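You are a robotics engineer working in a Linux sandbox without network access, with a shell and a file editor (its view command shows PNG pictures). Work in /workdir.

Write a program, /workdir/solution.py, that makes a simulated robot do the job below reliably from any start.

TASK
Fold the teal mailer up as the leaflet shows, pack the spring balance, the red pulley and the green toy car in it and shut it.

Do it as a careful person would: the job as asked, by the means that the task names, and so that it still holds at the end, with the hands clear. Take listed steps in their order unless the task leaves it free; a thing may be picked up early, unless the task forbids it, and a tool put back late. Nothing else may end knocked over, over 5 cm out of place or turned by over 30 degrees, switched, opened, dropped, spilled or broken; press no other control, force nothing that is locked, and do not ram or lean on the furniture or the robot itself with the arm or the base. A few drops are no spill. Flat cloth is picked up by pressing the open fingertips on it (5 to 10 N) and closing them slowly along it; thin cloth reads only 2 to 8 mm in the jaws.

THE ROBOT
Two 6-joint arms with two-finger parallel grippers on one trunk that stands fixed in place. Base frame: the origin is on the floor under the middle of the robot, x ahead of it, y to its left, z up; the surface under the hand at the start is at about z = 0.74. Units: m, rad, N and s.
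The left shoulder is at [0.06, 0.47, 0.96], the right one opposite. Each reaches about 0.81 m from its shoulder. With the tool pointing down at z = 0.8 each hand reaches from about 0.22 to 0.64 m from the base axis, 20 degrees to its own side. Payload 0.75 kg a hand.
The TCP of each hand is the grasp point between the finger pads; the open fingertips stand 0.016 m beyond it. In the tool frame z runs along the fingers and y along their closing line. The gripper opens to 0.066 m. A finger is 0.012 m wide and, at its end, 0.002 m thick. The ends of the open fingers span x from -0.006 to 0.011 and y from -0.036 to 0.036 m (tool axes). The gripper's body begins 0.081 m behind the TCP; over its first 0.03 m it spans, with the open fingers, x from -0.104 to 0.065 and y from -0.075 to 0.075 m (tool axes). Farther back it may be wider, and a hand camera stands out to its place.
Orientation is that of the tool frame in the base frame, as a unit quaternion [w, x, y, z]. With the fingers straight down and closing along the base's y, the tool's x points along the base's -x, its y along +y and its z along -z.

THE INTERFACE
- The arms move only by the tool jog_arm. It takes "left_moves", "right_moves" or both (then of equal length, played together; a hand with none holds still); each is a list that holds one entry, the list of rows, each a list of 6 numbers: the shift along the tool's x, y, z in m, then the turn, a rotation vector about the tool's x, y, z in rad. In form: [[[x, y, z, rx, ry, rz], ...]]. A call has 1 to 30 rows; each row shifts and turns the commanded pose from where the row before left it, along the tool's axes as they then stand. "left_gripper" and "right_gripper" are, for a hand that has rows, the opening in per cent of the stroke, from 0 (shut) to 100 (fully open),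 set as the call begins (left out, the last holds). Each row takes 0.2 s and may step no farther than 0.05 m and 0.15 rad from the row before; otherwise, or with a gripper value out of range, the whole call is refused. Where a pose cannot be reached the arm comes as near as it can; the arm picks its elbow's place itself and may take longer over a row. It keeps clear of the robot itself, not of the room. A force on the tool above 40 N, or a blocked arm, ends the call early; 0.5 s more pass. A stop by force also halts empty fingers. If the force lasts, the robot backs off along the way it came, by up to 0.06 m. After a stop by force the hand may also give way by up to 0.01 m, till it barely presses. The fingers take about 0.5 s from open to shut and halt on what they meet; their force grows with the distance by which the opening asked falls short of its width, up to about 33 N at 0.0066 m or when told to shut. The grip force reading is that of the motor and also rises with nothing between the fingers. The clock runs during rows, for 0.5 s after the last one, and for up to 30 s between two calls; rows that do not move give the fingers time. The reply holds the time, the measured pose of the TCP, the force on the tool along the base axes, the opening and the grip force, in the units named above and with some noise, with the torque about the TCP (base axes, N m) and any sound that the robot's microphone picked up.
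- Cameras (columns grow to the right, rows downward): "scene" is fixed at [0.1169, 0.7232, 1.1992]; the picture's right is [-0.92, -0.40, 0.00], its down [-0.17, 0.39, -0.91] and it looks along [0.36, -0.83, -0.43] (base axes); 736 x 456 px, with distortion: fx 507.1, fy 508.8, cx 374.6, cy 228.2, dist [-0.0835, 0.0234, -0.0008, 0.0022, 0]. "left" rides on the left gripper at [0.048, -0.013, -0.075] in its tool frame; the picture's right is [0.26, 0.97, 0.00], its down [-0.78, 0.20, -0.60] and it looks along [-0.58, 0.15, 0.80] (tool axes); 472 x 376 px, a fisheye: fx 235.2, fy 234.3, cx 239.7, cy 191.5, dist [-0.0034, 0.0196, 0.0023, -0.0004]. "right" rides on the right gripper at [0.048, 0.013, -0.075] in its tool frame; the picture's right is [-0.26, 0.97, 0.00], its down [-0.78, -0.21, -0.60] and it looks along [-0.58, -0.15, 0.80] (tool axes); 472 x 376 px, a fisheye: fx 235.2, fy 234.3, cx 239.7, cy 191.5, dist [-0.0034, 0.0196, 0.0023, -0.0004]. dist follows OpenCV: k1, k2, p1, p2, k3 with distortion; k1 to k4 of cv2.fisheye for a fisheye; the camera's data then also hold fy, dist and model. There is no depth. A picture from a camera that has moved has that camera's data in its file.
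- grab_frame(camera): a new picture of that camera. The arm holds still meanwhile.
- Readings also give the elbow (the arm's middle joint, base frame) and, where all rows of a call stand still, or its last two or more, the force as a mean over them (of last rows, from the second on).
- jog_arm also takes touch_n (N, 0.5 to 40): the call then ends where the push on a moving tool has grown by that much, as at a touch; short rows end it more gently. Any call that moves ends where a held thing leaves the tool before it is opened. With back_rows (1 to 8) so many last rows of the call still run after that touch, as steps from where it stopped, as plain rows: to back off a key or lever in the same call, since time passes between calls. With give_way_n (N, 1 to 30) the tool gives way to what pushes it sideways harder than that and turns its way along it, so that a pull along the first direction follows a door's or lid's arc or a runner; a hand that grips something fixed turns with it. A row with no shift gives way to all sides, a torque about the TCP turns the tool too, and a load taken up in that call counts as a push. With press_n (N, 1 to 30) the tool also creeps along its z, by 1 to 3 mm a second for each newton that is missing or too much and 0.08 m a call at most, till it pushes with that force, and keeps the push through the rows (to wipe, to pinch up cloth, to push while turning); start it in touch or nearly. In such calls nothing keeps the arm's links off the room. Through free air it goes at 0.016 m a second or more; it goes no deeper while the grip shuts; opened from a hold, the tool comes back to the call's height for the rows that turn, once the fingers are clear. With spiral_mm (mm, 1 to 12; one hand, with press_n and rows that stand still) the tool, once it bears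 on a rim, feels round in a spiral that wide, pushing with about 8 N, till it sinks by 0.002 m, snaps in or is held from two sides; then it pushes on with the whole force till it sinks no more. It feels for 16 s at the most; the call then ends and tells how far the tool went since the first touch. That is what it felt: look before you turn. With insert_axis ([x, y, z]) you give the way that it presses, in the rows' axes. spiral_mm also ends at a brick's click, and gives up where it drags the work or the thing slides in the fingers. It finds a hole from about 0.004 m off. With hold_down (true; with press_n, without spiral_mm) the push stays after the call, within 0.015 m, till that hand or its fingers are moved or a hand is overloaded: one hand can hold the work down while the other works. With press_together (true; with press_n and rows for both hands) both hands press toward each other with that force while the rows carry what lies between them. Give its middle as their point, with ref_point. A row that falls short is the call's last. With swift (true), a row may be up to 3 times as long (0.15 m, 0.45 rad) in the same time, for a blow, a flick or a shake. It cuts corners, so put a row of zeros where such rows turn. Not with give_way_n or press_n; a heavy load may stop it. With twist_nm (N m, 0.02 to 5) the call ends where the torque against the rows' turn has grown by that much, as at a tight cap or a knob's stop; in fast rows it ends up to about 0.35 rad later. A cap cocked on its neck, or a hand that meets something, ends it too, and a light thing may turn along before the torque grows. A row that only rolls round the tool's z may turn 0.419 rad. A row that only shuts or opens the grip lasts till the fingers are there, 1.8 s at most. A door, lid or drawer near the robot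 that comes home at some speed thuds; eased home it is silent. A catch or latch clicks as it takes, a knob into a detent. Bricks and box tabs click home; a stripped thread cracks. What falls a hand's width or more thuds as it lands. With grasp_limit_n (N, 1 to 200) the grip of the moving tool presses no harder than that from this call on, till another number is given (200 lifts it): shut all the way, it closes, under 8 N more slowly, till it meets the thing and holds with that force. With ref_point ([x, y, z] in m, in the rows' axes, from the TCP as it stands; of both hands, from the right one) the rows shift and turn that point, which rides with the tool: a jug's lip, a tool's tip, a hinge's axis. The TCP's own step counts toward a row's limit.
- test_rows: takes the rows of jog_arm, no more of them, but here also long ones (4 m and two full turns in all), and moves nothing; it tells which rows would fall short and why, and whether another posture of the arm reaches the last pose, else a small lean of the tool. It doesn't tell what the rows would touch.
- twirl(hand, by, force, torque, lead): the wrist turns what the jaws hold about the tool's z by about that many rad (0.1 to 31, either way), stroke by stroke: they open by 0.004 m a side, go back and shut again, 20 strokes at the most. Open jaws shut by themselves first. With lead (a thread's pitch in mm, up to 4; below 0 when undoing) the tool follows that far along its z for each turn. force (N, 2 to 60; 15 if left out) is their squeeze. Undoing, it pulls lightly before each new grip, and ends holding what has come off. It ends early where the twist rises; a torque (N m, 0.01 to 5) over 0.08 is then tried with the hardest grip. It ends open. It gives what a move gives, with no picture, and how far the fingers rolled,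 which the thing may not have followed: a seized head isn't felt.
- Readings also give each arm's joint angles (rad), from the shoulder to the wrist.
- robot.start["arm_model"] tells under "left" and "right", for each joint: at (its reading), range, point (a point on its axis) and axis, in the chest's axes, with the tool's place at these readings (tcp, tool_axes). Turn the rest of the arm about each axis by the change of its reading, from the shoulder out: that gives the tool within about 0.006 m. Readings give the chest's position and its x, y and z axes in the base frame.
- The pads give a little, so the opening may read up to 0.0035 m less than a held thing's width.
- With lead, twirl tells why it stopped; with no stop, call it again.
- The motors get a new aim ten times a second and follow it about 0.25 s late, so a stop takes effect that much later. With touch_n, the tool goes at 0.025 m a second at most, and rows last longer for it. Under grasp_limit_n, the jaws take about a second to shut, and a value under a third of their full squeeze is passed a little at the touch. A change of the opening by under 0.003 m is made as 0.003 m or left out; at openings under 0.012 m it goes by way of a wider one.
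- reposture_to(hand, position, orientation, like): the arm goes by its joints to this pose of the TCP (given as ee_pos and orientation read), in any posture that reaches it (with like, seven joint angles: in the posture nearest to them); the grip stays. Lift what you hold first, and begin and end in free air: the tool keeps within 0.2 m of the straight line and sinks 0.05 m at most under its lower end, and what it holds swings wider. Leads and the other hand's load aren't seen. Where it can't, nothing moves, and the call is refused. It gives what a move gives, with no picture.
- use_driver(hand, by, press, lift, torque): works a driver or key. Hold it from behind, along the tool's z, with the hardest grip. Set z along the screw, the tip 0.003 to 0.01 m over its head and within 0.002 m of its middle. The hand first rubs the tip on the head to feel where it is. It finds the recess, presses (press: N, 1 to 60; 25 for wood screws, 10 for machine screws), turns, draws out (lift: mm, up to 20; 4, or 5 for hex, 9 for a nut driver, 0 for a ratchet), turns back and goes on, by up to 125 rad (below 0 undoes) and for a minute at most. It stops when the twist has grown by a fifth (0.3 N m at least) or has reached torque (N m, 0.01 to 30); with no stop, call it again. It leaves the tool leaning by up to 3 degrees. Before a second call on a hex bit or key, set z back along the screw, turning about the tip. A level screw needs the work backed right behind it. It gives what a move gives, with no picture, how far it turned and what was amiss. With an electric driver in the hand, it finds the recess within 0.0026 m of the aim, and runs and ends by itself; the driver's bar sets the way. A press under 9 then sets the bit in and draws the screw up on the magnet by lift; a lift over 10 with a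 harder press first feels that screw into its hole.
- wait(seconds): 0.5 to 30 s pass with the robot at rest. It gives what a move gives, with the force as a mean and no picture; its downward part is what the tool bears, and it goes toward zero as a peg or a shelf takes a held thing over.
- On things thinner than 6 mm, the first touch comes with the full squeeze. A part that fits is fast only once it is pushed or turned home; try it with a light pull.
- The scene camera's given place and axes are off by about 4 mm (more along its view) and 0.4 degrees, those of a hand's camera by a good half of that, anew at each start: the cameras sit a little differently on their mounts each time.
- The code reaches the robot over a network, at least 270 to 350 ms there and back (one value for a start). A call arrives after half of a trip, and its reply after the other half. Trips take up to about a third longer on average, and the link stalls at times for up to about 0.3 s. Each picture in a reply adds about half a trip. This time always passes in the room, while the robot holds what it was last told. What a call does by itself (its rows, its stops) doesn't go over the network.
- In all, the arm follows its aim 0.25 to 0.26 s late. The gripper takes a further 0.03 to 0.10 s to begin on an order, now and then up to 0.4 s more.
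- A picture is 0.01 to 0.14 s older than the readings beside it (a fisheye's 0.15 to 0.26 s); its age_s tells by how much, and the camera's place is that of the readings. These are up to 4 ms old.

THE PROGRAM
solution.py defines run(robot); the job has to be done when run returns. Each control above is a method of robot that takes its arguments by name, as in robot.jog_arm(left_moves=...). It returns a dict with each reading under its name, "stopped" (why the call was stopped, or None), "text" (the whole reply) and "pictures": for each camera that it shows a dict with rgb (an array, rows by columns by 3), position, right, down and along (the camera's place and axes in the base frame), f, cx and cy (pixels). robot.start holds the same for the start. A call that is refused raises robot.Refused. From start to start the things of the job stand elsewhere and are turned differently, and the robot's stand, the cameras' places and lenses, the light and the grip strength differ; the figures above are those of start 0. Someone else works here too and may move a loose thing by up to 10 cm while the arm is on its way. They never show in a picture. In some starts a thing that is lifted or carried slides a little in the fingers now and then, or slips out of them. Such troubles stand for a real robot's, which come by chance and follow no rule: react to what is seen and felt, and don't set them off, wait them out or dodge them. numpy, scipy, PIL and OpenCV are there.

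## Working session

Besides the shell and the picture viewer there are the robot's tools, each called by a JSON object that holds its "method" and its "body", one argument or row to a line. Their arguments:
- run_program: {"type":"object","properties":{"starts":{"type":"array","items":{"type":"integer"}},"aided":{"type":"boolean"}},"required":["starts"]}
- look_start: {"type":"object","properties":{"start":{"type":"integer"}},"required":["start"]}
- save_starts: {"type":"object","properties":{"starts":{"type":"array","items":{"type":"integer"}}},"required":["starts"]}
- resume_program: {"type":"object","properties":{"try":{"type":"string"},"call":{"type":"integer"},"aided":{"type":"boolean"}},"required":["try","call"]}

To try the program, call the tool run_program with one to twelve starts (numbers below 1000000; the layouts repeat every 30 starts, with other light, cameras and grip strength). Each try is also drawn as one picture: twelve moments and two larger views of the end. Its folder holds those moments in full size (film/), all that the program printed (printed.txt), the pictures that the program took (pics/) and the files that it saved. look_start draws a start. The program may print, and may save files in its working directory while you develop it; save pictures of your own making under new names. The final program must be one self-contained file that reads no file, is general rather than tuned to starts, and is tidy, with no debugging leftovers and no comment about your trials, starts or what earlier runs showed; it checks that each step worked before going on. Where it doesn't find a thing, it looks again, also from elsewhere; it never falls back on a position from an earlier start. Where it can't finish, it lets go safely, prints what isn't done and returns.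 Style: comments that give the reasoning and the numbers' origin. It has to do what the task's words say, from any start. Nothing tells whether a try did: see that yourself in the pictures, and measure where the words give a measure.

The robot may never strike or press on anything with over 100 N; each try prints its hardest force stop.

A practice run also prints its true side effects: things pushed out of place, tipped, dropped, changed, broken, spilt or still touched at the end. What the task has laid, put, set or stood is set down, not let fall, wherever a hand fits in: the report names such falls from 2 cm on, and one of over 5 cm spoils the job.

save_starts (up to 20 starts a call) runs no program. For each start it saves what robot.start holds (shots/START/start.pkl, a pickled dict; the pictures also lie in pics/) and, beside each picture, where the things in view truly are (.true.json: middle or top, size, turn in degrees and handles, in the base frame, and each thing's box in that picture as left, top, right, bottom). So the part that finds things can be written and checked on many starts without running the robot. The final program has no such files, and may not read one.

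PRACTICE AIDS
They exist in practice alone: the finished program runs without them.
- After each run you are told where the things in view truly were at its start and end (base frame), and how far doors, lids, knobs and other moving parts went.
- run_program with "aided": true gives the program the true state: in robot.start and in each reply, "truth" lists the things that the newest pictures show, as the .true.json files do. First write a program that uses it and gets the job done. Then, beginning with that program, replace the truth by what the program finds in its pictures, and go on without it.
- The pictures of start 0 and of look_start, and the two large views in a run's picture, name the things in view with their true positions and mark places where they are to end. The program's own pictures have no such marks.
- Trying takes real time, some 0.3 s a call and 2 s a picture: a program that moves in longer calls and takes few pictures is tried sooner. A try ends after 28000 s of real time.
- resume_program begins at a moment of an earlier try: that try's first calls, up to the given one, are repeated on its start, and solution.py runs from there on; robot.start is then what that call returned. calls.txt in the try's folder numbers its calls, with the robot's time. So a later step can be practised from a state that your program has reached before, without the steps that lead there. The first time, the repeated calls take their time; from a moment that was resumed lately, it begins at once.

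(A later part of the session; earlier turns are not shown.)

View /workdir/dev/m0.png

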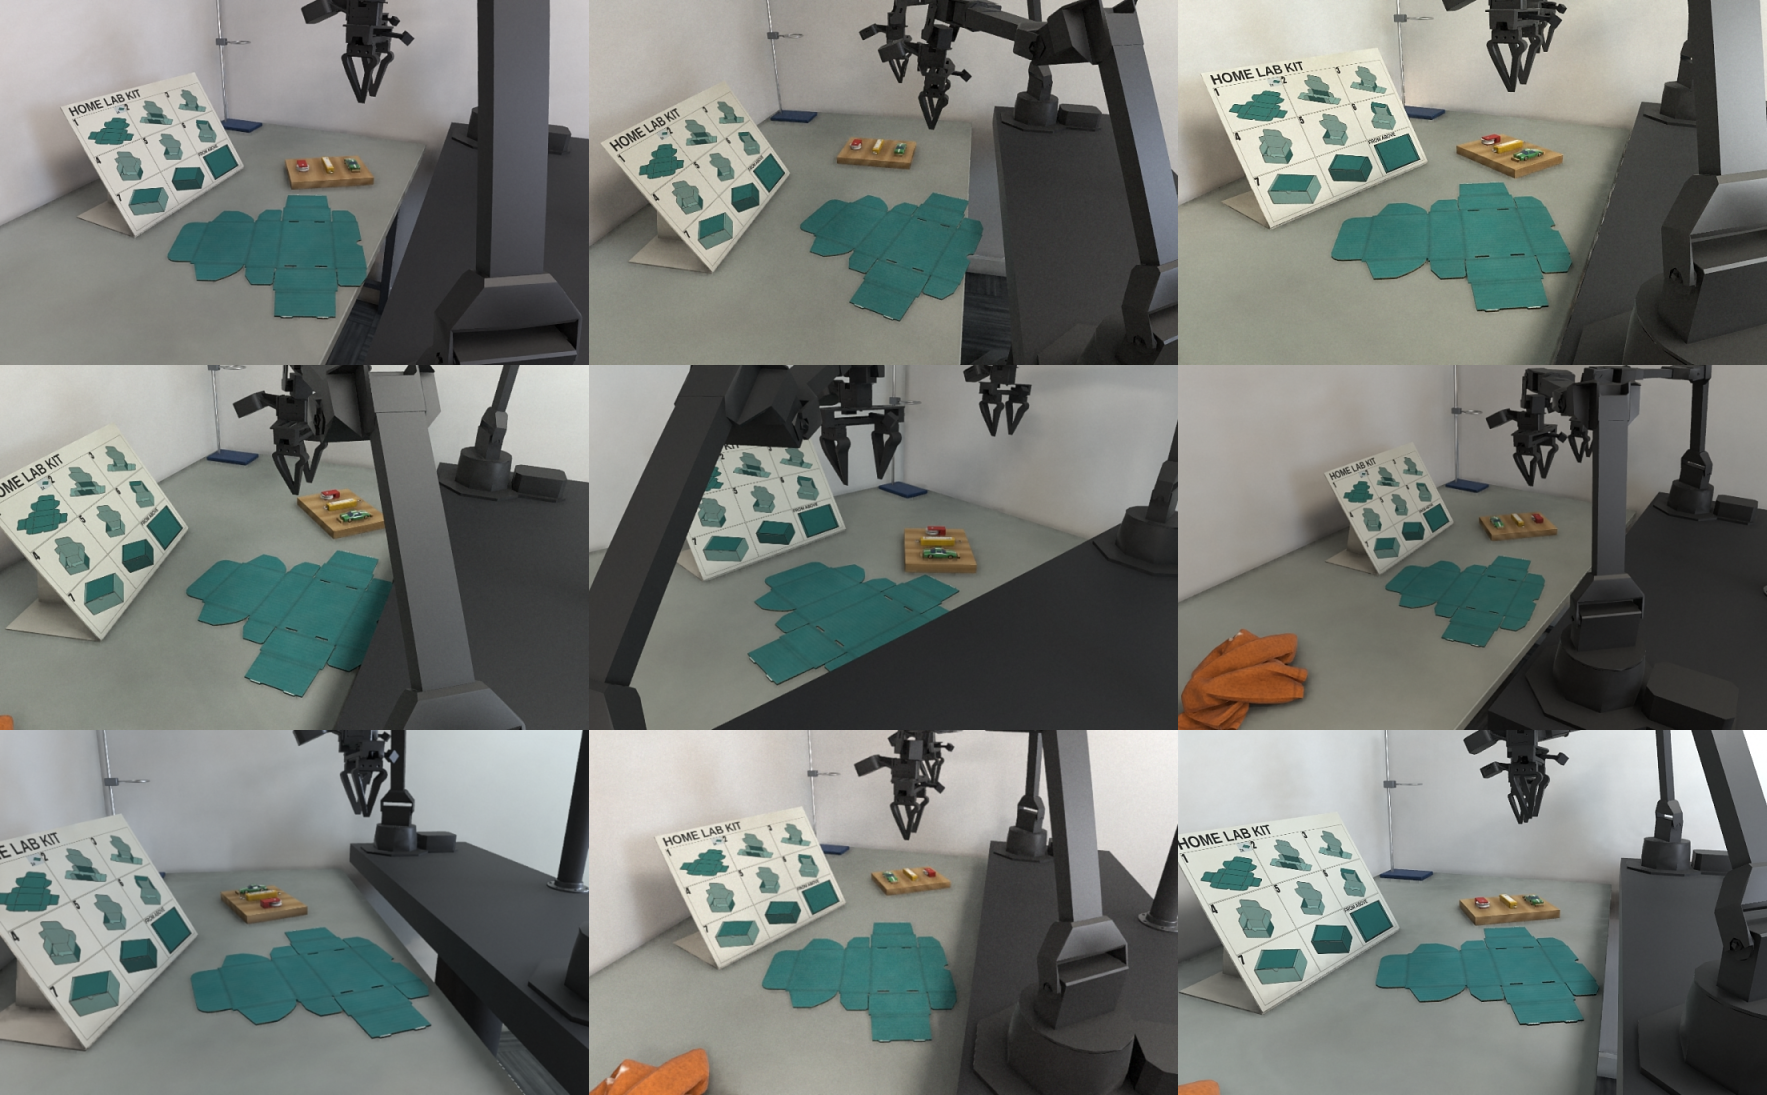

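View /workdir/dev/m1.png

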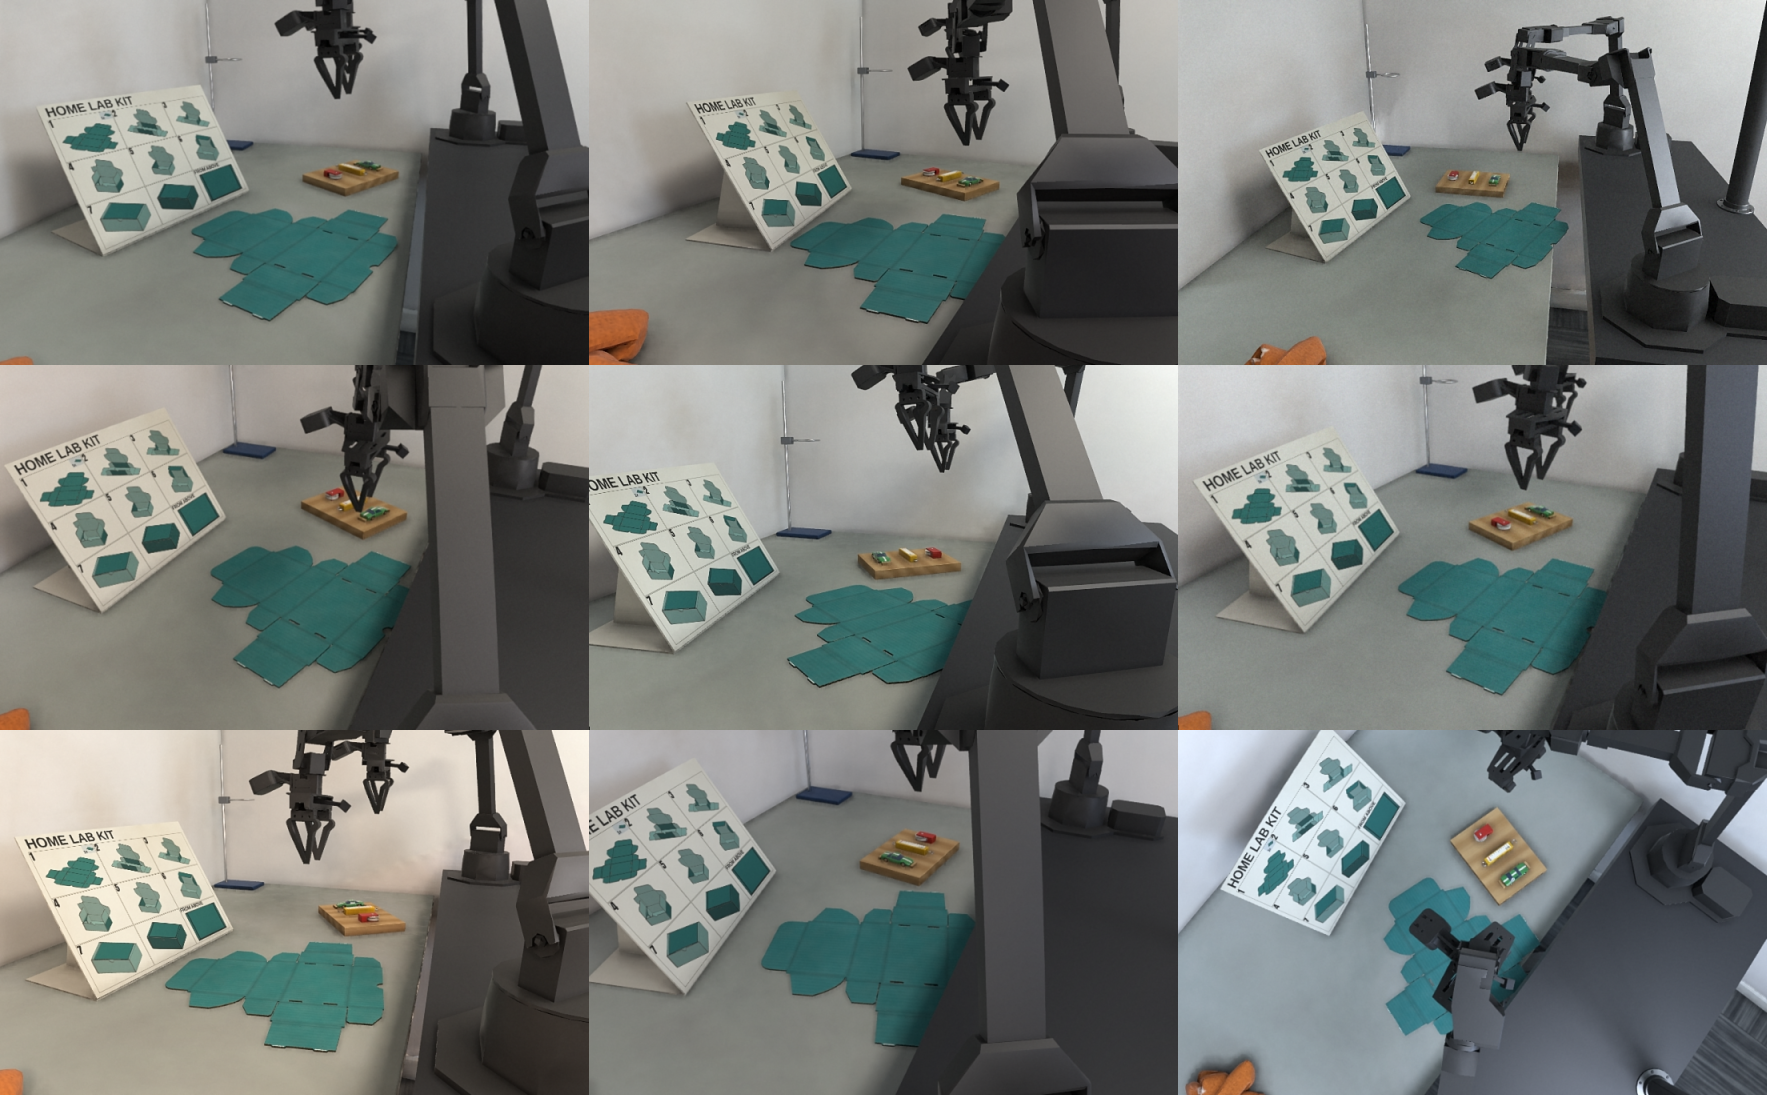

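View /workdir/dev/m2.png

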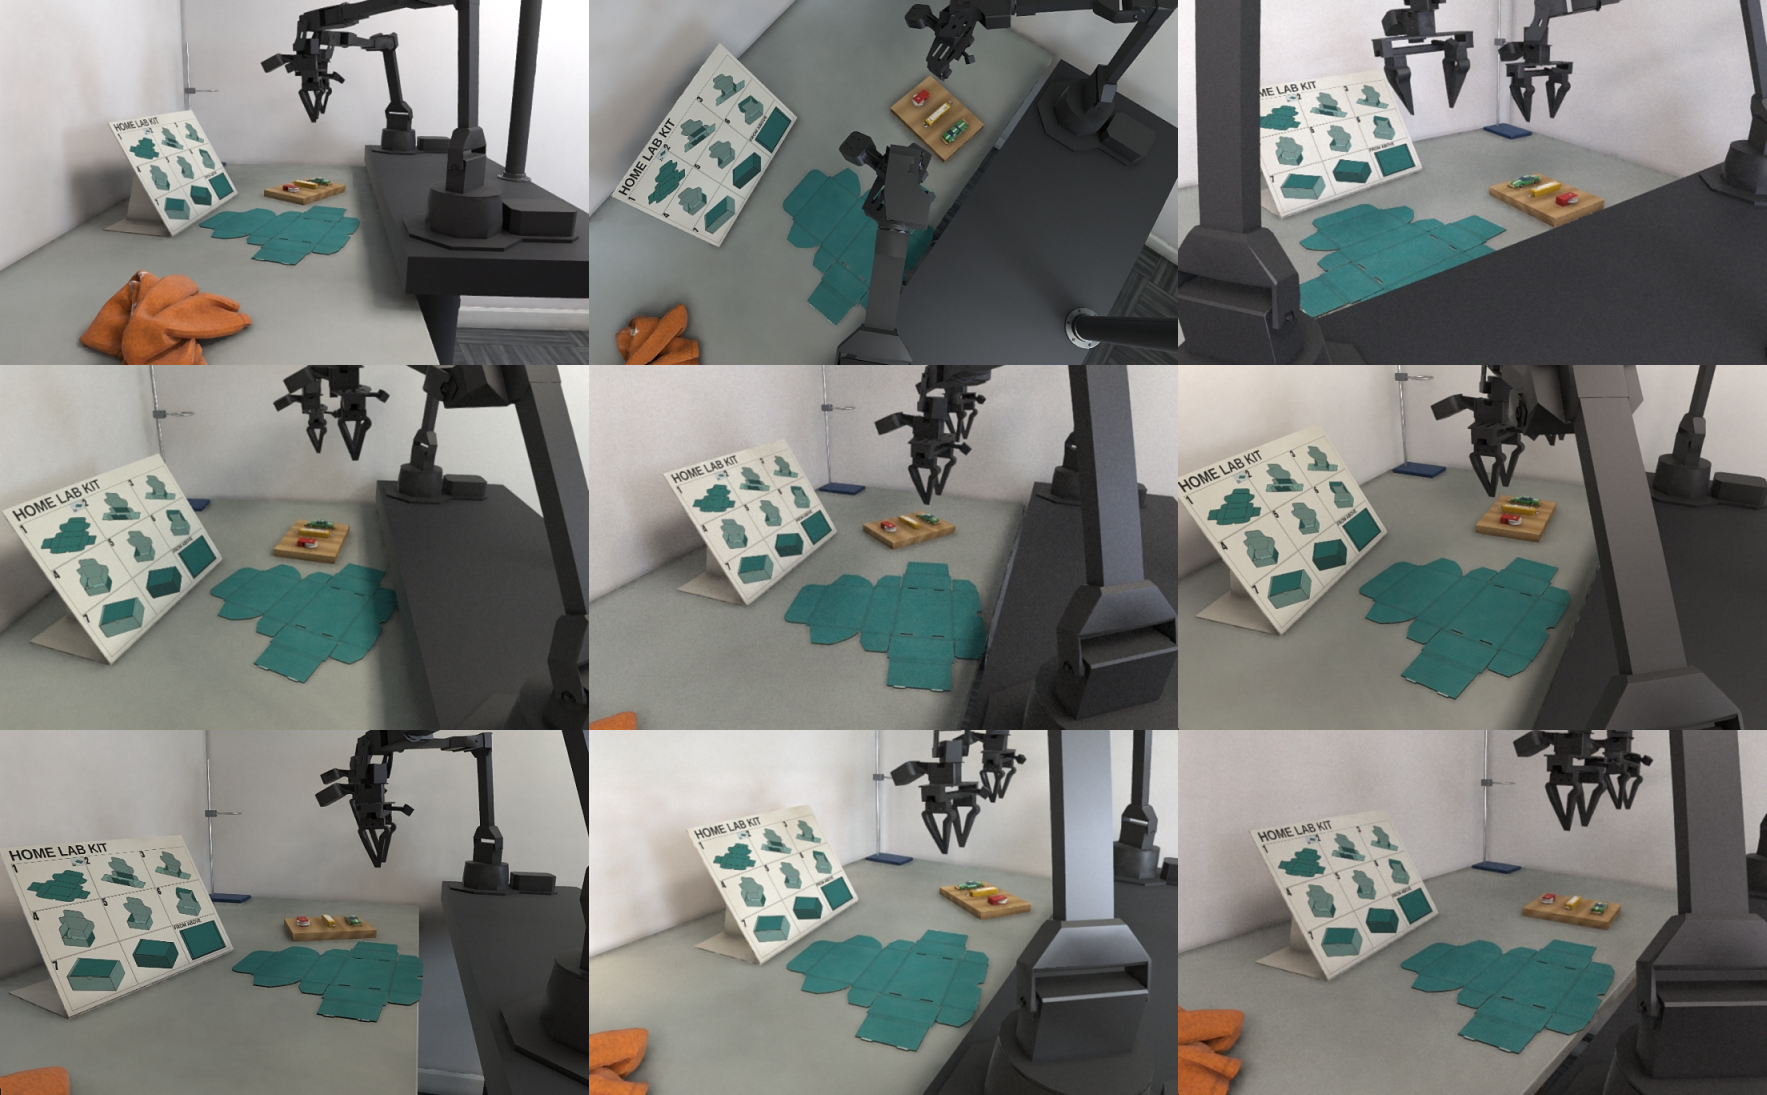

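```bash
cd /workdir; cat > dev/b.py <<'E'
import json,pickle,numpy as np,cv2
from collections import defaultdict
D=defaultdict(list)
for s in range(30):
    T={}
    for c in ['scene','left','right']:
        for t in json.load(open(f'shots/{s}/pics/000_{c}.true.json'))['things']: T[t['name']]=t
    m=T['teal mailer']; 
    # fit yaw from pivots
    a=np.array(T['teal mailer left outer wall']['pivot'])-np.array(T['teal mailer right outer wall']['pivot']) if 'teal mailer right outer wall' in T and 'teal mailer left outer wall' in T else None
    if a is None: continue
    yaw=np.arctan2(a[1],a[0])-np.pi/2
    R=np.array([[np.cos(yaw),-np.sin(yaw),0],[np.sin(yaw),np.cos(yaw),0],[0,0,1]])
    c=np.array(m['centre'])
    for n,t in T.items():
        if 'mailer' in n:
            for k in ['centre','pivot','top']:
                if k in t: D[n,k].append(R.T@(np.array(t[k])-c))
            if 'handles' in t:
                for i,h in enumerate(t['handles']): D[n,'h%d'%i].append(R.T@(np.array(h)-c))
            if 'axis' in t: D[n,'axis'].append(R.T@np.array(t['axis'])/1000); D[n,'so'].append(np.array(t['shut_open'])/1000)
        else: D[n,'x'].append(np.zeros(1))
for k in sorted(D): print(k,len(D[k]),np.round(np.mean(D[k],0)*1000,1))
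E
python3 dev/b.py
```

```text
('goods board', 'x') 16 [0.]
('green car front left wheel', 'x') 5 [0.]
('green car front right wheel', 'x') 5 [0.]
('green car rear left wheel', 'x') 6 [0.]
('green car rear right wheel', 'x') 4 [0.]
('green toy car', 'x') 26 [0.]
('red pulley', 'x') 26 [0.]
('spring balance', 'x') 26 [0.]
('teal mailer', 'centre') 26 [0. 0. 0.]
('teal mailer back wall', 'axis') 26 [ 0. -1.  0.]
('teal mailer back wall', 'centre') 26 [83.7  0.1  0. ]
('teal mailer back wall', 'pivot') 26 [53.9 -0.1  0. ]
('teal mailer back wall', 'so') 26 [90.  0.]
('teal mailer front wall', 'axis') 26 [-0.  1.  0.]
('teal mailer front wall', 'centre') 26 [-83.2  -0.2   0. ]
('teal mailer front wall', 'pivot') 26 [-54.   -0.1   0. ]
('teal mailer front wall', 'so') 26 [90.  0.]
('teal mailer inside', 'top') 26 [ 4.1 -0.1  2. ]
('teal mailer left back ear', 'axis') 14 [1. 0. 0.]
('teal mailer left back ear', 'centre') 14 [ 82.1 108.7   0. ]
('teal mailer left back ear', 'h0') 14 [ 78.2 126.9   0. ]
('teal mailer left back ear', 'pivot') 14 [84.2 84.8  0. ]
('teal mailer left back ear', 'so') 14 [90.  0.]
('teal mailer left front ear', 'axis') 15 [1. 0. 0.]
('teal mailer left front ear', 'centre') 15 [-82.2 108.6   0. ]
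('teal mailer left front ear', 'h0') 15 [-78.5 126.9   0. ]
('teal mailer left front ear', 'pivot') 15 [-84.4  84.8   0. ]
('teal mailer left front ear', 'so') 15 [90.  0.]
('teal mailer left inner wall', 'axis') 2 [ 1. -0.  0.]
('teal mailer left inner wall', 'centre') 2 [1.00e-01 1.83e+02 0.00e+00]
('teal mailer left inner wall', 'h0') 2 [-1.00e-01  2.04e+02  0.00e+00]
('teal mailer left inner wall', 'pivot') 2 [-1.000e-01  1.539e+02  0.000e+00]
('teal mailer left inner wall', 'so') 2 [90.  0.]
('teal mailer left lid wing', 'axis') 1 [1. 0. 0.]
('teal mailer left lid wing', 'centre') 1 [165.8  98.7   0. ]
('teal mailer left lid wing', 'h0') 1 [177.1 119.1   0. ]
('teal mailer left lid wing', 'pivot') 1 [163.5  76.6   0. ]
('teal mailer left lid wing', 'so') 1 [90.  0.]
('teal mailer left outer wall', 'axis') 26 [1. 0. 0.]
('teal mailer left outer wall', 'centre') 26 [1.00e-01 1.18e+02 0.00e+00]
('teal mailer left outer wall', 'pivot') 26 [ 0.  88.3  0. ]
('teal mailer left outer wall', 'so') 26 [90.  0.]
('teal mailer left wall top', 'axis') 9 [1. 0. 0.]
('teal mailer left wall top', 'centre') 9 [-1.000e-01  1.506e+02  0.000e+00]
('teal mailer left wall top', 'pivot') 9 [ -0.2 147.2   0. ]
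('teal mailer left wall top', 'so') 9 [90.  0.]
('teal mailer lid', 'axis') 6 [ 0. -1.  0.]
('teal mailer lid', 'centre') 6 [165.4  -0.    0. ]
('teal mailer lid', 'pivot') 6 [113.1   0.2   0. ]
('teal mailer lid', 'so') 6 [90.  0.]
('teal mailer right back ear', 'axis') 23 [-1. -0.  0.]
('teal mailer right back ear', 'centre') 23 [  82.1 -108.7    0. ]
('teal mailer right back ear', 'h0') 23 [  78.3 -126.9    0. ]
('teal mailer right back ear', 'pivot') 23 [ 84.3 -84.9   0. ]
('teal mailer right back ear', 'so') 23 [90.  0.]
('teal mailer right front ear', 'axis') 26 [-1. -0.  0.]
('teal mailer right front ear', 'centre') 26 [ -82.1 -108.7    0. ]
('teal mailer right front ear', 'h0') 26 [ -78.2 -127.     0. ]
('teal mailer right front ear', 'pivot') 26 [-84.2 -85.    0. ]
('teal mailer right front ear', 'so') 26 [90.  0.]
('teal mailer right inner wall', 'axis') 19 [-1.  0.  0.]
('teal mailer right inner wall', 'centre') 19 [  -0.  -183.2    0. ]
('teal mailer right inner wall', 'h0') 19 [ 1.000e-01 -2.045e+02  0.000e+00]
('teal mailer right inner wall', 'pivot') 19 [ 1.000e-01 -1.542e+02  0.000e+00]
('teal mailer right inner wall', 'so') 19 [90.  0.]
('teal mailer right lid wing', 'axis') 9 [-1. -0.  0.]
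('teal mailer right lid wing', 'centre') 9 [166.  -98.2   0. ]
('teal mailer right lid wing', 'h0') 9 [ 176.9 -118.8    0. ]
('teal mailer right lid wing', 'pivot') 9 [163.8 -76.7   0. ]
('teal mailer right lid wing', 'so') 9 [90.  0.]
('teal mailer right outer wall', 'axis') 26 [-1. -0.  0.]
('teal mailer right outer wall', 'centre') 26 [ 1.000e-01 -1.181e+02  0.000e+00]
('teal mailer right outer wall', 'pivot') 26 [  0.  -88.3   0. ]
('teal mailer right outer wall', 'so') 26 [90.  0.]
('teal mailer right wall top', 'axis') 22 [-1. -0.  0.]
('teal mailer right wall top', 'centre') 22 [   0.  -151.1    0. ]
('teal mailer right wall top', 'pivot') 22 [   0.2 -147.4    0. ]
('teal mailer right wall top', 'so') 22 [90.  0.]
```

```bash
cd /workdir; cat > dev/geo.py <<'E'
import json, pickle, time
import numpy as np, cv2
from scipy.spatial.transform import Rotation as Rot
def A(*a): return np.array(a, float)
def unit(v): v=np.asarray(v,float); return v/np.linalg.norm(v)
def rotv(v): return Rot.from_rotvec(v).as_matrix()
def logr(R): return Rot.from_matrix(R).as_rotvec()
def q2R(q): return Rot.from_quat([q[1],q[2],q[3],q[0]]).as_matrix()
def R2q(R): q=Rot.from_matrix(R).as_quat(); return [q[3],q[0],q[1],q[2]]
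def Rx(a): return rotv([np.radians(a),0,0])
def Ry(a): return rotv([0,np.radians(a),0])
def Rz(a): return rotv([0,0,np.radians(a)])
def T_(R=np.eye(3),p=(0,0,0)):
    T=np.eye(4);T[:3,:3]=R;T[:3,3]=p;return T
def inv(T): return T_(T[:3,:3].T,-T[:3,:3].T@T[:3,3])
def app(T,p): return np.asarray(p)@T[:3,:3].T+T[:3,3]
def camT(c):
    R=np.array([c['right'],c['down'],c['along']],float).T
    u,_,v=np.linalg.svd(R); return T_(u@v,c['position'])
def proj_c(c,P):
    P=np.atleast_2d(P); d=np.asarray(c['dist'],float)
    if c['model']=='fisheye':
        r=np.hypot(P[:,0],P[:,1])+1e-12; t=np.arctan2(r,P[:,2]); t2=t*t
        s=t*(1+t2*(d[0]+t2*(d[1]+t2*(d[2]+t2*d[3]))))/r
        x,y=P[:,0]*s,P[:,1]*s
    else:
        z=np.maximum(P[:,2],1e-3); a,b=P[:,0]/z,P[:,1]/z; r2=np.minimum(a*a+b*b,2.0)
        s=1+r2*(d[0]+r2*(d[1]+r2*d[4]))
        x=a*s+2*d[2]*a*b+d[3]*(r2+2*a*a); y=b*s+d[2]*(r2+2*b*b)+2*d[3]*a*b
    return np.stack([c['f']*x+c['cx'],c['fy']*y+c['cy']],1)
def proj(c,P,T=None): return proj_c(c,app(inv(camT(c) if T is None else T),P))
def rays_c(c,px):
    px=np.atleast_2d(np.asarray(px,float)); d=np.asarray(c['dist'],float)
    x=(px[:,0]-c['cx'])/c['f']; y=(px[:,1]-c['cy'])/c['fy']
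    if c['model']=='fisheye':
        r=np.hypot(x,y)+1e-12; t=r.copy()
        for _ in range(8):
            t2=t*t; t=r/(1+t2*(d[0]+t2*(d[1]+t2*(d[2]+t2*d[3]))))
        return np.stack([np.sin(t)*x/r,np.sin(t)*y/r,np.cos(t)],1)
    a,b=x.copy(),y.copy()
    for _ in range(8):
        r2=a*a+b*b; s=1+r2*(d[0]+r2*(d[1]+r2*d[4]))
        a,b=(x-2*d[2]*a*b-d[3]*(r2+2*a*a))/s,(y-d[2]*(r2+2*b*b)-2*d[3]*a*b)/s
    v=np.stack([a,b,np.ones_like(a)],1); return v/np.linalg.norm(v,axis=1,keepdims=True)
def onplane(c,px,z,T=None):
    T=camT(c) if T is None else T
    v=rays_c(c,px)@T[:3,:3].T; return T[:3,3]+v*((z-T[2,3])/v[:,2])[:,None]
E
cat > dev/c.py <<'E'
import sys; sys.path.insert(0,'dev')
from geo import *
s=pickle.load(open('shots/0/start.pkl','rb')); c=s['pictures']['scene']
print(onplane(c,[(168,296),(305,210),(96,271),(398,456),(480,290)],0.74))
E
python3 dev/c.py
```

```text
[[ 0.72104426  0.21345988  0.74      ]
 [ 0.69748229 -0.1966836   0.74      ]
 [ 0.90757846  0.20658764  0.74      ]
 [ 0.2506564   0.35602846  0.74      ]
 [ 0.24786548 -0.01823732  0.74      ]]
```

```bash
cd /workdir; cat > dev/lib0.py <<'E'
LOG=[]
DOWN=np.diag([-1.,1,-1])
class Rig:
    def __init__(s,robot):
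        s.r=robot; s.last=robot.start; s.cmd={h:s.pose(h) for h in('left','right')}; s.n=0
        s.keep(robot.start,'start')
    def keep(s,r,tag):
        s.last=r
        d=dict(r); d['tag']=tag; d['cmd']={h:T.copy() for h,T in s.cmd.items()}; LOG.append(d)
    def save(s): pickle.dump(LOG,open('log.pkl','wb'))
    def pose(s,h): return T_(q2R(s.last[h+'_orientation']),s.last[h+'_ee_pos'])
    def rows(s,h,Ts,n):
        rows=[];cur=s.cmd[h]
        for T,k in zip(Ts,n):
            a=cur; w=logr(a[:3,:3].T@T[:3,:3])
            for i in range(1,k+1):
                b=T_(a[:3,:3]@rotv(w*i/k),a[:3,3]+(T[:3,3]-a[:3,3])*i/k)
                d=inv(cur)@b; rows.append([*map(float,d[:3,3]),*map(float,logr(d[:3,:3]))]); cur=b
        return rows
    def move(s,left=None,right=None,step=.03,turn=.12,still=0,tag='',**kw):
        G={h:(T if isinstance(T,list) else [T]) for h,T in(('left',left),('right',right)) if T is not None}
        m=len(next(iter(G.values()))); n=[]
        for i in range(m):
            k=1
            for h in G:
                d=inv(G[h][i-1] if i else s.cmd[h])@G[h][i]
                k=max(k,int(np.ceil(np.linalg.norm(d[:3,3])/step)),int(np.ceil(np.linalg.norm(logr(d[:3,:3]))/turn)))
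            n.append(k)
        R={h:s.rows(h,G[h],n)+[[0.]*6]*still for h in G}
        N=sum(n)+still
        for a in range(0,N,30):
            r=s.r.jog_arm(**{h+'_moves':[R[h][a:a+30]] for h in G},**kw)
            if r['stopped']: break
        for h in G: s.cmd[h]=G[h][-1].copy()
        s.keep(r,tag)
        for h in G:
            d=s.pose(h); print(tag,h,'t',r['clock'],'cmd',np.round(s.cmd[h][:3,3]*1e3,1),'err',np.round((d[:3,3]-s.cmd[h][:3,3])*1e3,1),np.round(np.degrees(logr(d[:3,:3]@s.cmd[h][:3,:3].T)),1),'F',r[h+'_force'],'gap',r[h+'_finger_gap'],r['stopped'],list(r.get('pictures',{})))
        return r
    def look(s,cam,tag=''):
        r=s.r.grab_frame(camera=cam); 
        d=dict(s.last); d.update(r); s.keep(d,tag); return r['pictures'][cam]
E
cat > dev/e1.py <<'E'
def run(robot):
    g=Rig(robot)
    r=g.move(left=T_(DOWN,(.33,.1,.95)),tag='a'); print(r['text']); print(r.keys())
    r=robot.grab_frame(camera='left'); print(r['text'],r.keys())
    g.look('left','top1')
    g.move(left=g.cmd['left'],tag='zero')
    g.move(left=g.cmd['left'],tag='zero')
    g.move(left=T_(Ry(25)@DOWN,(.36,.1,.93)),tag='b'); g.look('left','top2')
    for y in (.11,0.0,-.07):
      for (x,z) in((.66,.98),(.62,.89)):
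        g.move(left=T_(Rz(-20)@Ry(-20)@DOWN,(x,y,z)),tag='leaf'); g.look('left','leaf')
    g.move(left=T_(DOWN,(.33,.1,.95)),tag='a',left_gripper=0); g.look('left','shut')
    g.save()
E
cat > dev/mk.sh <<'E'
#!/bin/bash
cd /workdir/dev; cat "$@" > ../solution.py
E
chmod +x dev/mk.sh; dev/mk.sh geo.py lib0.py e1.py
```

```text
(no output)
```

{"method": "run_program", "body": {
  "starts": [0],
  "aided": true
}}

```text
start 0: the program ran to its end; ended at 26 s after 21 calls; force stops 0; side effects: none; picture: runs/003_start0/film.png
truly, at the start (base frame, m): teal mailer middle [0.385, 0.084, 0.741], turned -67.0 degrees; spring balance middle [0.468, -0.258, 0.77], turned -58.0 degrees; teal mailer inside top [0.389, 0.085, 0.743], turned -67.0 degrees; red pulley middle [0.526, -0.219, 0.77], turned -58.0 degrees; green toy car middle [0.407, -0.293, 0.774], turned -58.0 degrees; teal mailer front wall middle [0.308, 0.052, 0.741], turned to 0.0 degrees (shut 90.0, open 0.0); teal mailer left front ear middle [0.267, 0.152, 0.741], turned to -0.0 degrees (shut 90.0, open 0.0); goods board middle [0.467, -0.256, 0.754], turned -58.0 degrees; teal mailer left outer wall middle [0.34, 0.193, 0.741], turned to -0.0 degrees (shut 90.0, open 0.0); teal mailer left wall top middle [0.327, 0.223, 0.741], turned to 0.0 degrees (shut 90.0, open 0.0); teal mailer right front ear middle [0.351, -0.048, 0.741], turned to -0.0 degrees (shut 90.0, open 0.0); teal mailer left inner wall middle [0.315, 0.253, 0.741], turned to 0.0 degrees (shut 90.0, open 0.0); teal mailer back wall middle [0.462, 0.116, 0.741], turned to -0.0 degrees (shut 90.0, open 0.0); teal mailer right outer wall middle [0.43, -0.025, 0.741], turned to -0.0 degrees (shut 90.0,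 open 0.0); teal mailer left back ear middle [0.419, 0.215, 0.741], turned to 0.0 degrees (shut 90.0, open 0.0); teal mailer right inner wall middle [0.455, -0.086, 0.741], turned to 0.0 degrees (shut 90.0, open 0.0)
truly, at the end (base frame, m): teal mailer middle [0.385, 0.084, 0.741], turned -67.0 degrees; spring balance middle [0.468, -0.258, 0.77], turned -58.0 degrees; teal mailer inside top [0.389, 0.085, 0.743], turned -67.0 degrees; red pulley middle [0.526, -0.219, 0.77], turned -58.0 degrees; green toy car middle [0.407, -0.293, 0.774], turned -58.0 degrees; teal mailer left front ear middle [0.267, 0.152, 0.741], turned to -0.0 degrees (shut 90.0, open 0.0); goods board middle [0.467, -0.256, 0.754], turned -58.0 degrees; teal mailer front wall middle [0.308, 0.052, 0.741], turned to 0.0 degrees (shut 90.0, open 0.0); teal mailer left wall top middle [0.327, 0.223, 0.741], turned to 0.0 degrees (shut 90.0, open 0.0); teal mailer left outer wall middle [0.34, 0.193, 0.741], turned to -0.0 degrees (shut 90.0, open 0.0); teal mailer left inner wall middle [0.315, 0.253, 0.741], turned to 0.0 degrees (shut 90.0, open 0.0); teal mailer right inner wall middle [0.455, -0.086, 0.741], turned to 0.0 degrees (shut 90.0, open 0.0); teal mailer right front ear middle [0.351, -0.048, 0.741], turned to -0.0 degrees (shut 90.0, open 0.0); teal mailer right wall top middle [0.443, -0.056, 0.741], turned to 0.0 degrees (shut 90.0, open 0.0); teal mailer right outer wall middle [0.43, -0.025, 0.741], turned to -0.0 degrees (shut 90.0, open 0.0); teal mailer left back ear middle [0.419, 0.215, 0.741], turned to 0.0 degrees (shut 90.0, open 0.0)
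truly, parts that move: teal mailer front wall turns from 90 (shut) to 0 (open) degrees: 0 at the start, 0 to 0 on the way, 0 at the end; teal mailer left front ear turns from 90 (shut) to 0 (open) degrees: -0 at the start, -0 to -0 on the way, -0 at the end; teal mailer left outer wall turns from 90 (shut) to 0 (open) degrees: -0 at the start, -0 to -0 on the way, -0 at the end; teal mailer left wall top turns from 90 (shut) to 0 (open) degrees: 0 at the start, 0 to 0 on the way, 0 at the end; teal mailer right front ear turns from 90 (shut) to 0 (open) degrees: -0 at the start, -0 to -0 on the way, -0 at the end; teal mailer left inner wall turns from 90 (shut) to 0 (open) degrees: 0 at the start, 0 to 0 on the way, 0 at the end; teal mailer back wall turns from 90 (shut) to 0 (open) degrees: -0 at the start, -0 to -0 on the way, -0 at the end; teal mailer right outer wall turns from 90 (shut) to 0 (open) degrees: -0 at the start, -0 to -0 on the way, -0 at the end
  0.1] F [0.0, -0.5, 1.6] gap 0.066 None []
clock: 1.8
left_ee_pos: [0.3299, 0.0993, 0.9555]
left_orientation: [0.003, -0.001, 1.0, -0.004]
left_force: [0.0, -0.5, 1.6]
left_wrist_torque: [0.05, 0.11, 0.01]
left_finger_gap: 0.066
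left_grasp_force: 0.0
left_joint angles: [0.941, 0.37, 0.0, 1.414, 0.0, 1.351, 0.942]
left_elbow: [0.1559, 0.338, 1.2181]
right_ee_pos: [0.3642, -0.2635, 1.0657]
right_orientation: [-0.006, -0.001, 1.0, -0.005]
right_force: [-1.3, -0.6, -0.7]
right_wrist_torque: [0.06, -0.02, -0.01]
right_finger_gap: 0.066
right_grasp_force: 0.1
right_joint angles: [0.597, 0.038, 0.0, 1.506, -0.002, 1.613, 0.593]
right_elbow: [0.1191, -0.43, 1.258]
left joints allow a turn about the tool's z of: [3.84, -2.094]
chest position: [0.0, 0.0001, 0.9601]
chest axes: [[1.0, 0.0, 0.0], [0.0, 1.0, 0.0], [0.0, 0.0, 1.0]]
dict_keys(['stopped', 'text', 'clock', 'left_ee_pos', 'left_orientation', 'left_force', 'left_wrist_torque', 'left_finger_gap', 'left_grasp_force', 'left_joint angles', 'left_elbow', 'right_ee_pos', 'right_orientation', 'right_force', 'right_wrist_torque', 'right_finger_gap', 'right_grasp_force', 'right_joint angles', 'right_elbow', "left joints allow a turn about the tool's z of", 'chest position', 'chest axes', 'truth', 'pictures'])
taken dict_keys(['stopped', 'text', 'taken', 'truth', 'pictures'])
zero left t 4.0 cmd [330. 100. 950.] err [ 0.1 -0.8  4.2] [-0.5 -0.3  0.1] F [0.5, 0.4, 2.6] gap 0.066 None []
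zero left t 5.2 cmd [330. 100. 950.] err [ 0.  -0.7  4. ] [-0.5 -0.3  0.1] F [-0.1, -0.5, 2.2] gap 0.066 None []
b left t 7.0 cmd [360. 100. 930.] err [0.3 0.5 1.5] [-0.1 -0.4  0. ] F [-5.8, 5.6, -0.2] gap 0.066 None []
leaf left t 9.8 cmd [660. 110. 980.] err [-174.9   -3.7  -30.3] [ 4.5 26.5 11.1] F [-2.2, 1.4, 0.7] gap 0.066 None []
leaf left t 12.2 cmd [620. 110. 890.] err [-208.9   -8.5  -12.4] [ 5.4 26.7 10.9] F [5.7, -6.2, -1.0] gap 0.066 None []
leaf left t 14.6 cmd [660.   0. 980.] err [-203.3   55.5  -67.8] [ 4.4 25.7 10.9] F [-3.9, 4.0, -0.3] gap 0.066 None []
leaf left t 16.9 cmd [620.   0. 890.] err [-237.1   48.6  -50.9] [ 5.3 26.1 10.7] F [5.9, -7.6, -2.4] gap 0.066 None []
leaf left t 19.0 cmd [660. -70. 980.] err [-233.5   84.  -100.6] [ 4.1 25.3 10.6] F [-3.0, 3.6, 0.9] gap 0.066 None []
leaf left t 21.4 cmd [620. -70. 890.] err [-267.9   81.4  -88.3] [ 5.5 26.  10.7] F [5.6, -8.1, -3.0] gap 0.066 None []
a left t 25.2 cmd [330. 100. 950.] err [-234.2   14.4   53. ] [ 4.5 24.6 11.1] F [1.8, -5.7, -0.2] gap 0.0 None []
```

```bash
cd /workdir; ls runs/003_start0 runs/003_start0/pics; cat runs/003_start0/calls.txt | cut -c1-200 | head -30; head -3 runs/003_start0/printed.txt; python3 -c "
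import pickle
L=pickle.load(open('runs/003_start0/log.pkl','rb'))
for l in L[7:9]: print(l['tag'],l['text'])
"
```

```text
runs/003_start0:
calls.txt
film
film.png
log.pkl
pics
printed.txt
solution.py

runs/003_start0/pics:
000_left.json
000_left.png
000_right.json
000_right.png
000_scene.json
000_scene.png
002_left.json
002_left.png
003_left.json
003_left.png
008_left.json
008_left.png
010_left.json
010_left.png
013_left.json
013_left.png
015_left.json
015_left.png
017_left.json
017_left.png
020_left.json
020_left.png
022_left.json
022_left.png
025_left.json
025_left.png
1 1.8 s jog_arm
2 2.2 s grab_frame
3 2.8 s grab_frame
4 4.0 s jog_arm
5 5.2 s jog_arm
6 7.0 s jog_arm
7 7.4 s grab_frame
8 9.8 s jog_arm
9 10.2 s grab_frame
10 12.2 s jog_arm
11 12.6 s grab_frame
12 14.6 s jog_arm
13 15.0 s grab_frame
14 16.9 s jog_arm
15 17.3 s grab_frame
16 19.0 s jog_arm
17 19.4 s grab_frame
18 21.4 s jog_arm
19 21.7 s grab_frame
20 25.2 s jog_arm
21 25.5 s grab_frame
a left t 1.8 cmd [330. 100. 950.] err [-0.1 -0.7  5.5] [-0.5 -0.3  0.1] F [0.0, -0.5, 1.6] gap 0.066 None []
clock: 1.8
left_ee_pos: [0.3299, 0.0993, 0.9555]
leaf clock: 9.8
left_ee_pos: [0.4851, 0.1063, 0.9497]
left_orientation: [-0.06, 0.072, 0.996, -0.014]
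left_force: [-2.2, 1.4, 0.7]
left_wrist_torque: [-0.02, 0.0, 0.04]
left_finger_gap: 0.066
left_grasp_force: 0.0
left_joint angles: [0.675, 1.038, 0.0, 0.237, 0.098, 1.948, 0.562]
left_elbow: [0.285, 0.289, 1.061]
left hand out of reach, approached as far as the arm can: row 5 (row 5: the arm is stretched; short by 0.009 m and 0.017 rad)
right_ee_pos: [0.3643, -0.2635, 1.0659]
right_orientation: [-0.005, -0.002, 1.0, -0.005]
right_force: [0.0, -0.9, -0.5]
right_wrist_torque: [0.06, -0.02, 0.02]
right_finger_gap: 0.066
right_grasp_force: 0.0
right_joint angles: [0.599, 0.038, 0.0, 1.506, -0.002, 1.613, 0.593]
right_elbow: [0.1188, -0.4299, 1.2569]
left joints allow a turn about the tool's z of: [3.491, -2.443]
chest position: [0.0, 0.0001, 0.9601]
chest axes: [[1.0, 0.0, 0.0], [0.0, 1.0, 0.0], [0.0, 0.0, 1.0]]
leaf taken
```

```bash
cd /workdir; cat > dev/mont.py <<'E'
import sys,cv2,numpy as np
out,cols,sc=sys.argv[1],int(sys.argv[2]),float(sys.argv[3])
ims=[cv2.imread(f) for f in sys.argv[4:]]
ims=[cv2.resize(i,None,fx=sc,fy=sc,interpolation=cv2.INTER_CUBIC if sc>1 else cv2.INTER_AREA) for i in ims]
h=max(i.shape[0] for i in ims);w=max(i.shape[1] for i in ims)
M=np.zeros((h*((len(ims)+cols-1)//cols),w*cols,3),np.uint8)
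for k,i in enumerate(ims):
    cv2.putText(i,sys.argv[4+k].split('/')[-1][:-4],(3,14),0,.5,(0,255,255),1)
    M[k//cols*h:k//cols*h+i.shape[0],k%cols*w:k%cols*w+i.shape[1]]=i
cv2.imwrite(out,M)
E
cd runs/003_start0/pics; python3 /workdir/dev/mont.py /workdir/dev/z.png 2 1.6 002_left.png 008_left.png 010_left.png 025_left.png
```

```text
(no output)
```

View /workdir/dev/z.png

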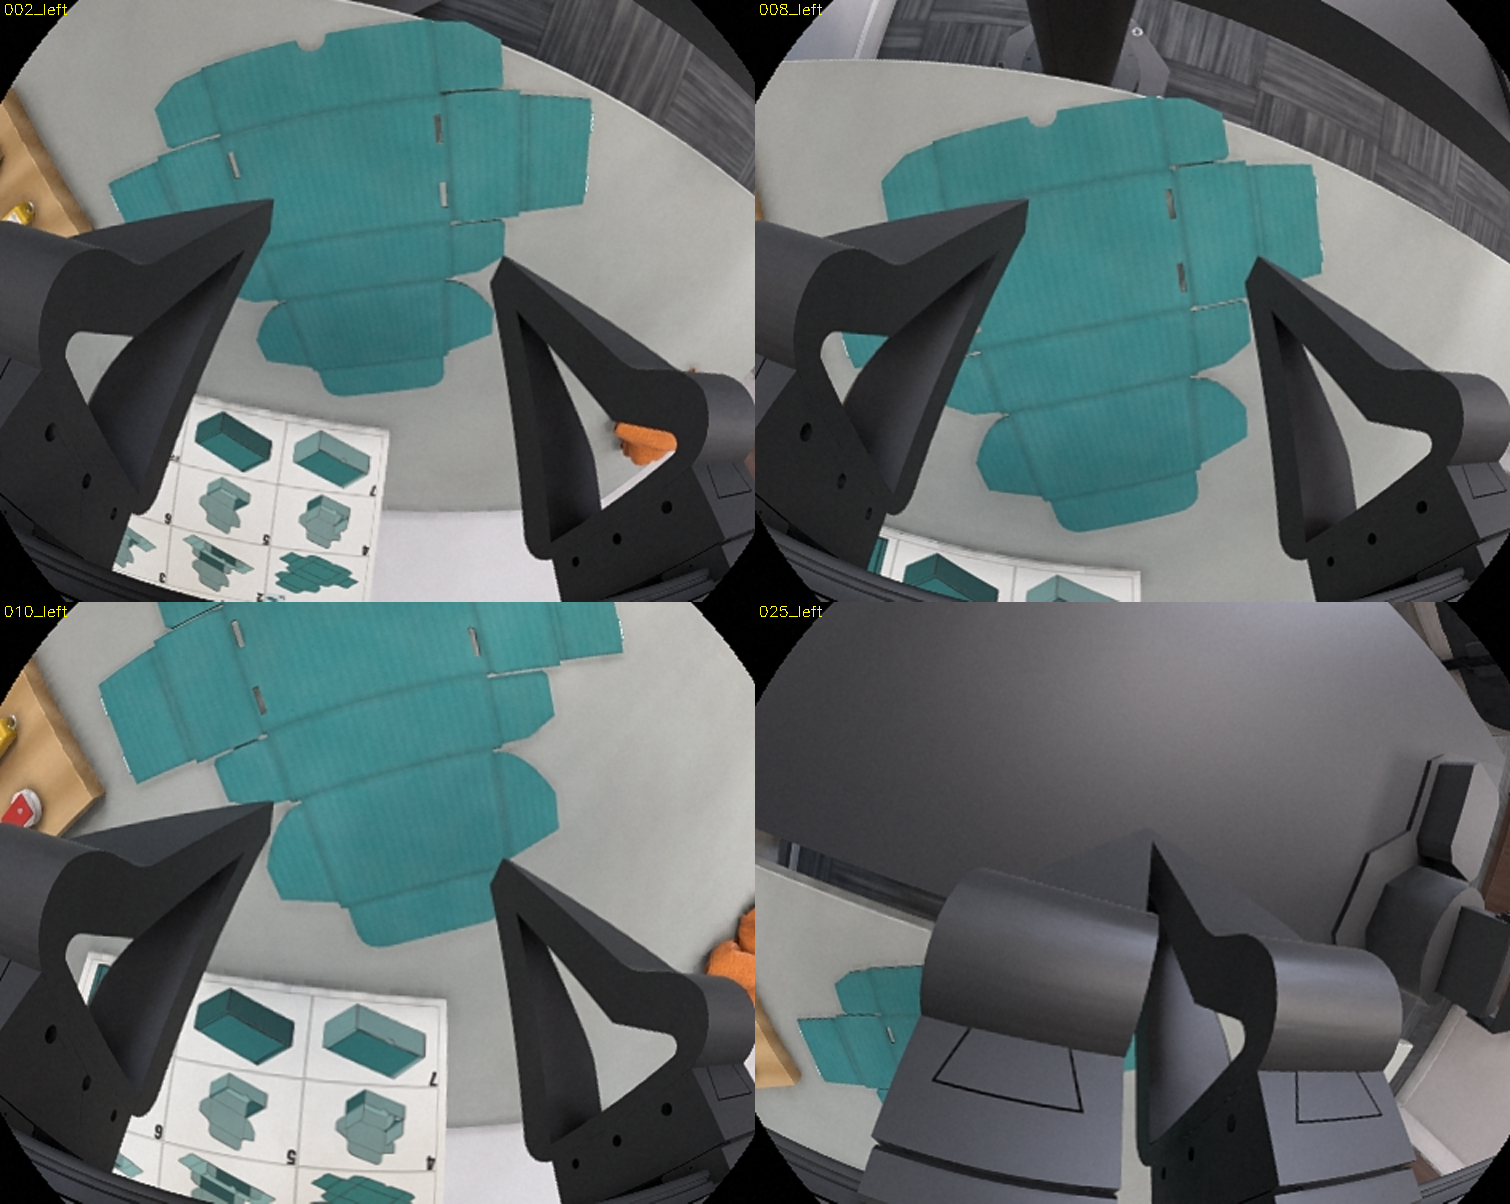

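```bash
cd /workdir; cat >> dev/geo.py <<'E'
SIGN={'left':-1.,'right':1.}
def shoulder(h): return A(.06,-.47*SIGN[h],.96)
L1,L1OFF,L2,L3=np.hypot(.3,.06),np.arctan2(.06,.3),.3,.1998
QLO=A(-3.054,-1.815,.035,-3.054,-1.833,-3.054);QHI=A(3.054,1.222,3.107,3.054,2.199,3.054)
TOOL0=np.array([[0,0,1],[0,1,0],[-1,0,0]],float)
def fk(h,q,allp=False):
    s=SIGN[h]; R=rotv([0,0,s*q[0]]); p=shoulder(h)
    e=p+R@rotv([0,q[1]+L1OFF,0])@A(0,0,L1)
    R=R@rotv([0,q[1]+q[2]-np.pi/2,0]); w=e+R[:,0]*L2
    R=R@rotv([s*q[3],0,0])@rotv([0,q[4],0])@rotv([s*q[5],0,0])@TOOL0
    T=T_(R,w+R[:,2]*L3)
    return (T,e,w) if allp else T
def ik(h,T,flip=False):
    s=SIGN[h]; w=T[:3,3]-T[:3,2]*L3-shoulder(h); d=np.linalg.norm(w)
    az=np.arctan2(w[1],w[0]); el=np.arctan2(w[2],np.hypot(w[0],w[1]))
    c=(L1*L1+d*d-L2*L2)/(2*L1*d)
    if abs(c)>1: return None
    up=el+np.arccos(c); q1=np.pi/2-up-L1OFF
    bend=np.pi-np.arccos((L1*L1+L2*L2-d*d)/(2*L1*L2)); q2=bend+L1OFF
    R=(rotv([0,0,az])@rotv([0,q1+q2-np.pi/2,0])).T@T[:3,:3]@TOOL0.T
    q4=np.arccos(np.clip(R[0,0],-1,1)); q3=np.arctan2(R[1,0],-R[2,0]); q5=np.arctan2(R[0,1],R[0,2])
    if flip: q4=-q4; q3=(q3+2*np.pi)%(2*np.pi)-np.pi; q5=(q5+2*np.pi)%(2*np.pi)-np.pi
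    return A(s*az,q1,q2,s*q3,q4,s*q5)
def toolR(z,xhint):
    z=unit(z); x=unit(np.asarray(xhint,float)-z*np.dot(xhint,z)); return np.array([x,np.cross(z,x),z]).T
E
cat > dev/c.py <<'E'
import sys; sys.path.insert(0,'dev')
from geo import *
L=pickle.load(open('runs/003_start0/log.pkl','rb'))
for l in L:
  if 'left_ee_pos' in l and l['text']!='taken':
    for h in SIGN:
        q=np.delete(l[h+'_joint angles'],2); T=T_(q2R(l[h+'_orientation']),l[h+'_ee_pos'])
        d=inv(T)@fk(h,q); 
        if h=='left' or l is L[0]: print(h,np.round(d[:3,3]*1e3,1),np.round(np.degrees(logr(d[:3,:3])),2),np.round(ik(h,T)-q,3))
E
python3 dev/c.py
```

```text
left [-0.4 -0.2 -0.1] [ 0.02 -0.08 -0.06] [ 0.    -0.001  0.001  0.001  0.    -0.001]
right [-0.6  0.5 -0.1] [ 0.04  0.04 -0.11] [-0.    -0.003  0.004  0.    -0.002  0.002]
left [-0.4 -0.2  0.8] [-0.15  0.12  0.06] [ 0.001 -0.004  0.004 -0.    -0.003  0.002]
left [-0.2 -0.1  0.4] [-0.11  0.09  0.06] [ 0.    -0.003  0.003 -0.    -0.003  0.001]
left [-0.3 -0.2  0.2] [-0.11  0.09  0.06] [ 0.    -0.003  0.004 -0.    -0.004  0.001]
left [-0.5 -0.6  0.1] [0.11 0.   0.02] [ 0.    -0.002  0.003 -0.001  0.001  0.   ]
left [-0.2 -0.  -0.2] [ 0.01 -0.01  0.06] [ 0.    -0.013  0.027 -0.001 -0.014 -0.   ]
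left [-0.6 -0.3 -0.3] [ 0.15 -0.12  0.01] [ 0.001  0.     0.001 -0.001  0.002  0.001]
left [-0.3  0.4  0.1] [-0.01  0.09  0.05] [ 0.001 -0.008  0.015 -0.001 -0.009  0.001]
left [-0.2 -0.1  0.6] [-0.04  0.13 -0.04] [ 0.    -0.003  0.004 -0.001 -0.003 -0.   ]
left [-0.1 -0.2  1.1] [ 0.05  0.03 -0.  ] [-0.     0.002 -0.009 -0.001  0.006  0.   ]
left [ 0.2 -0.5  0.5] [0.02 0.07 0.02] [-0.001 -0.002  0.002 -0.001 -0.001 -0.   ]
left [-0.1 -0.8  0.1] [0.02 0.06 0.05] [ 0.    -0.002  0.002 -0.001  0.     0.001]
```

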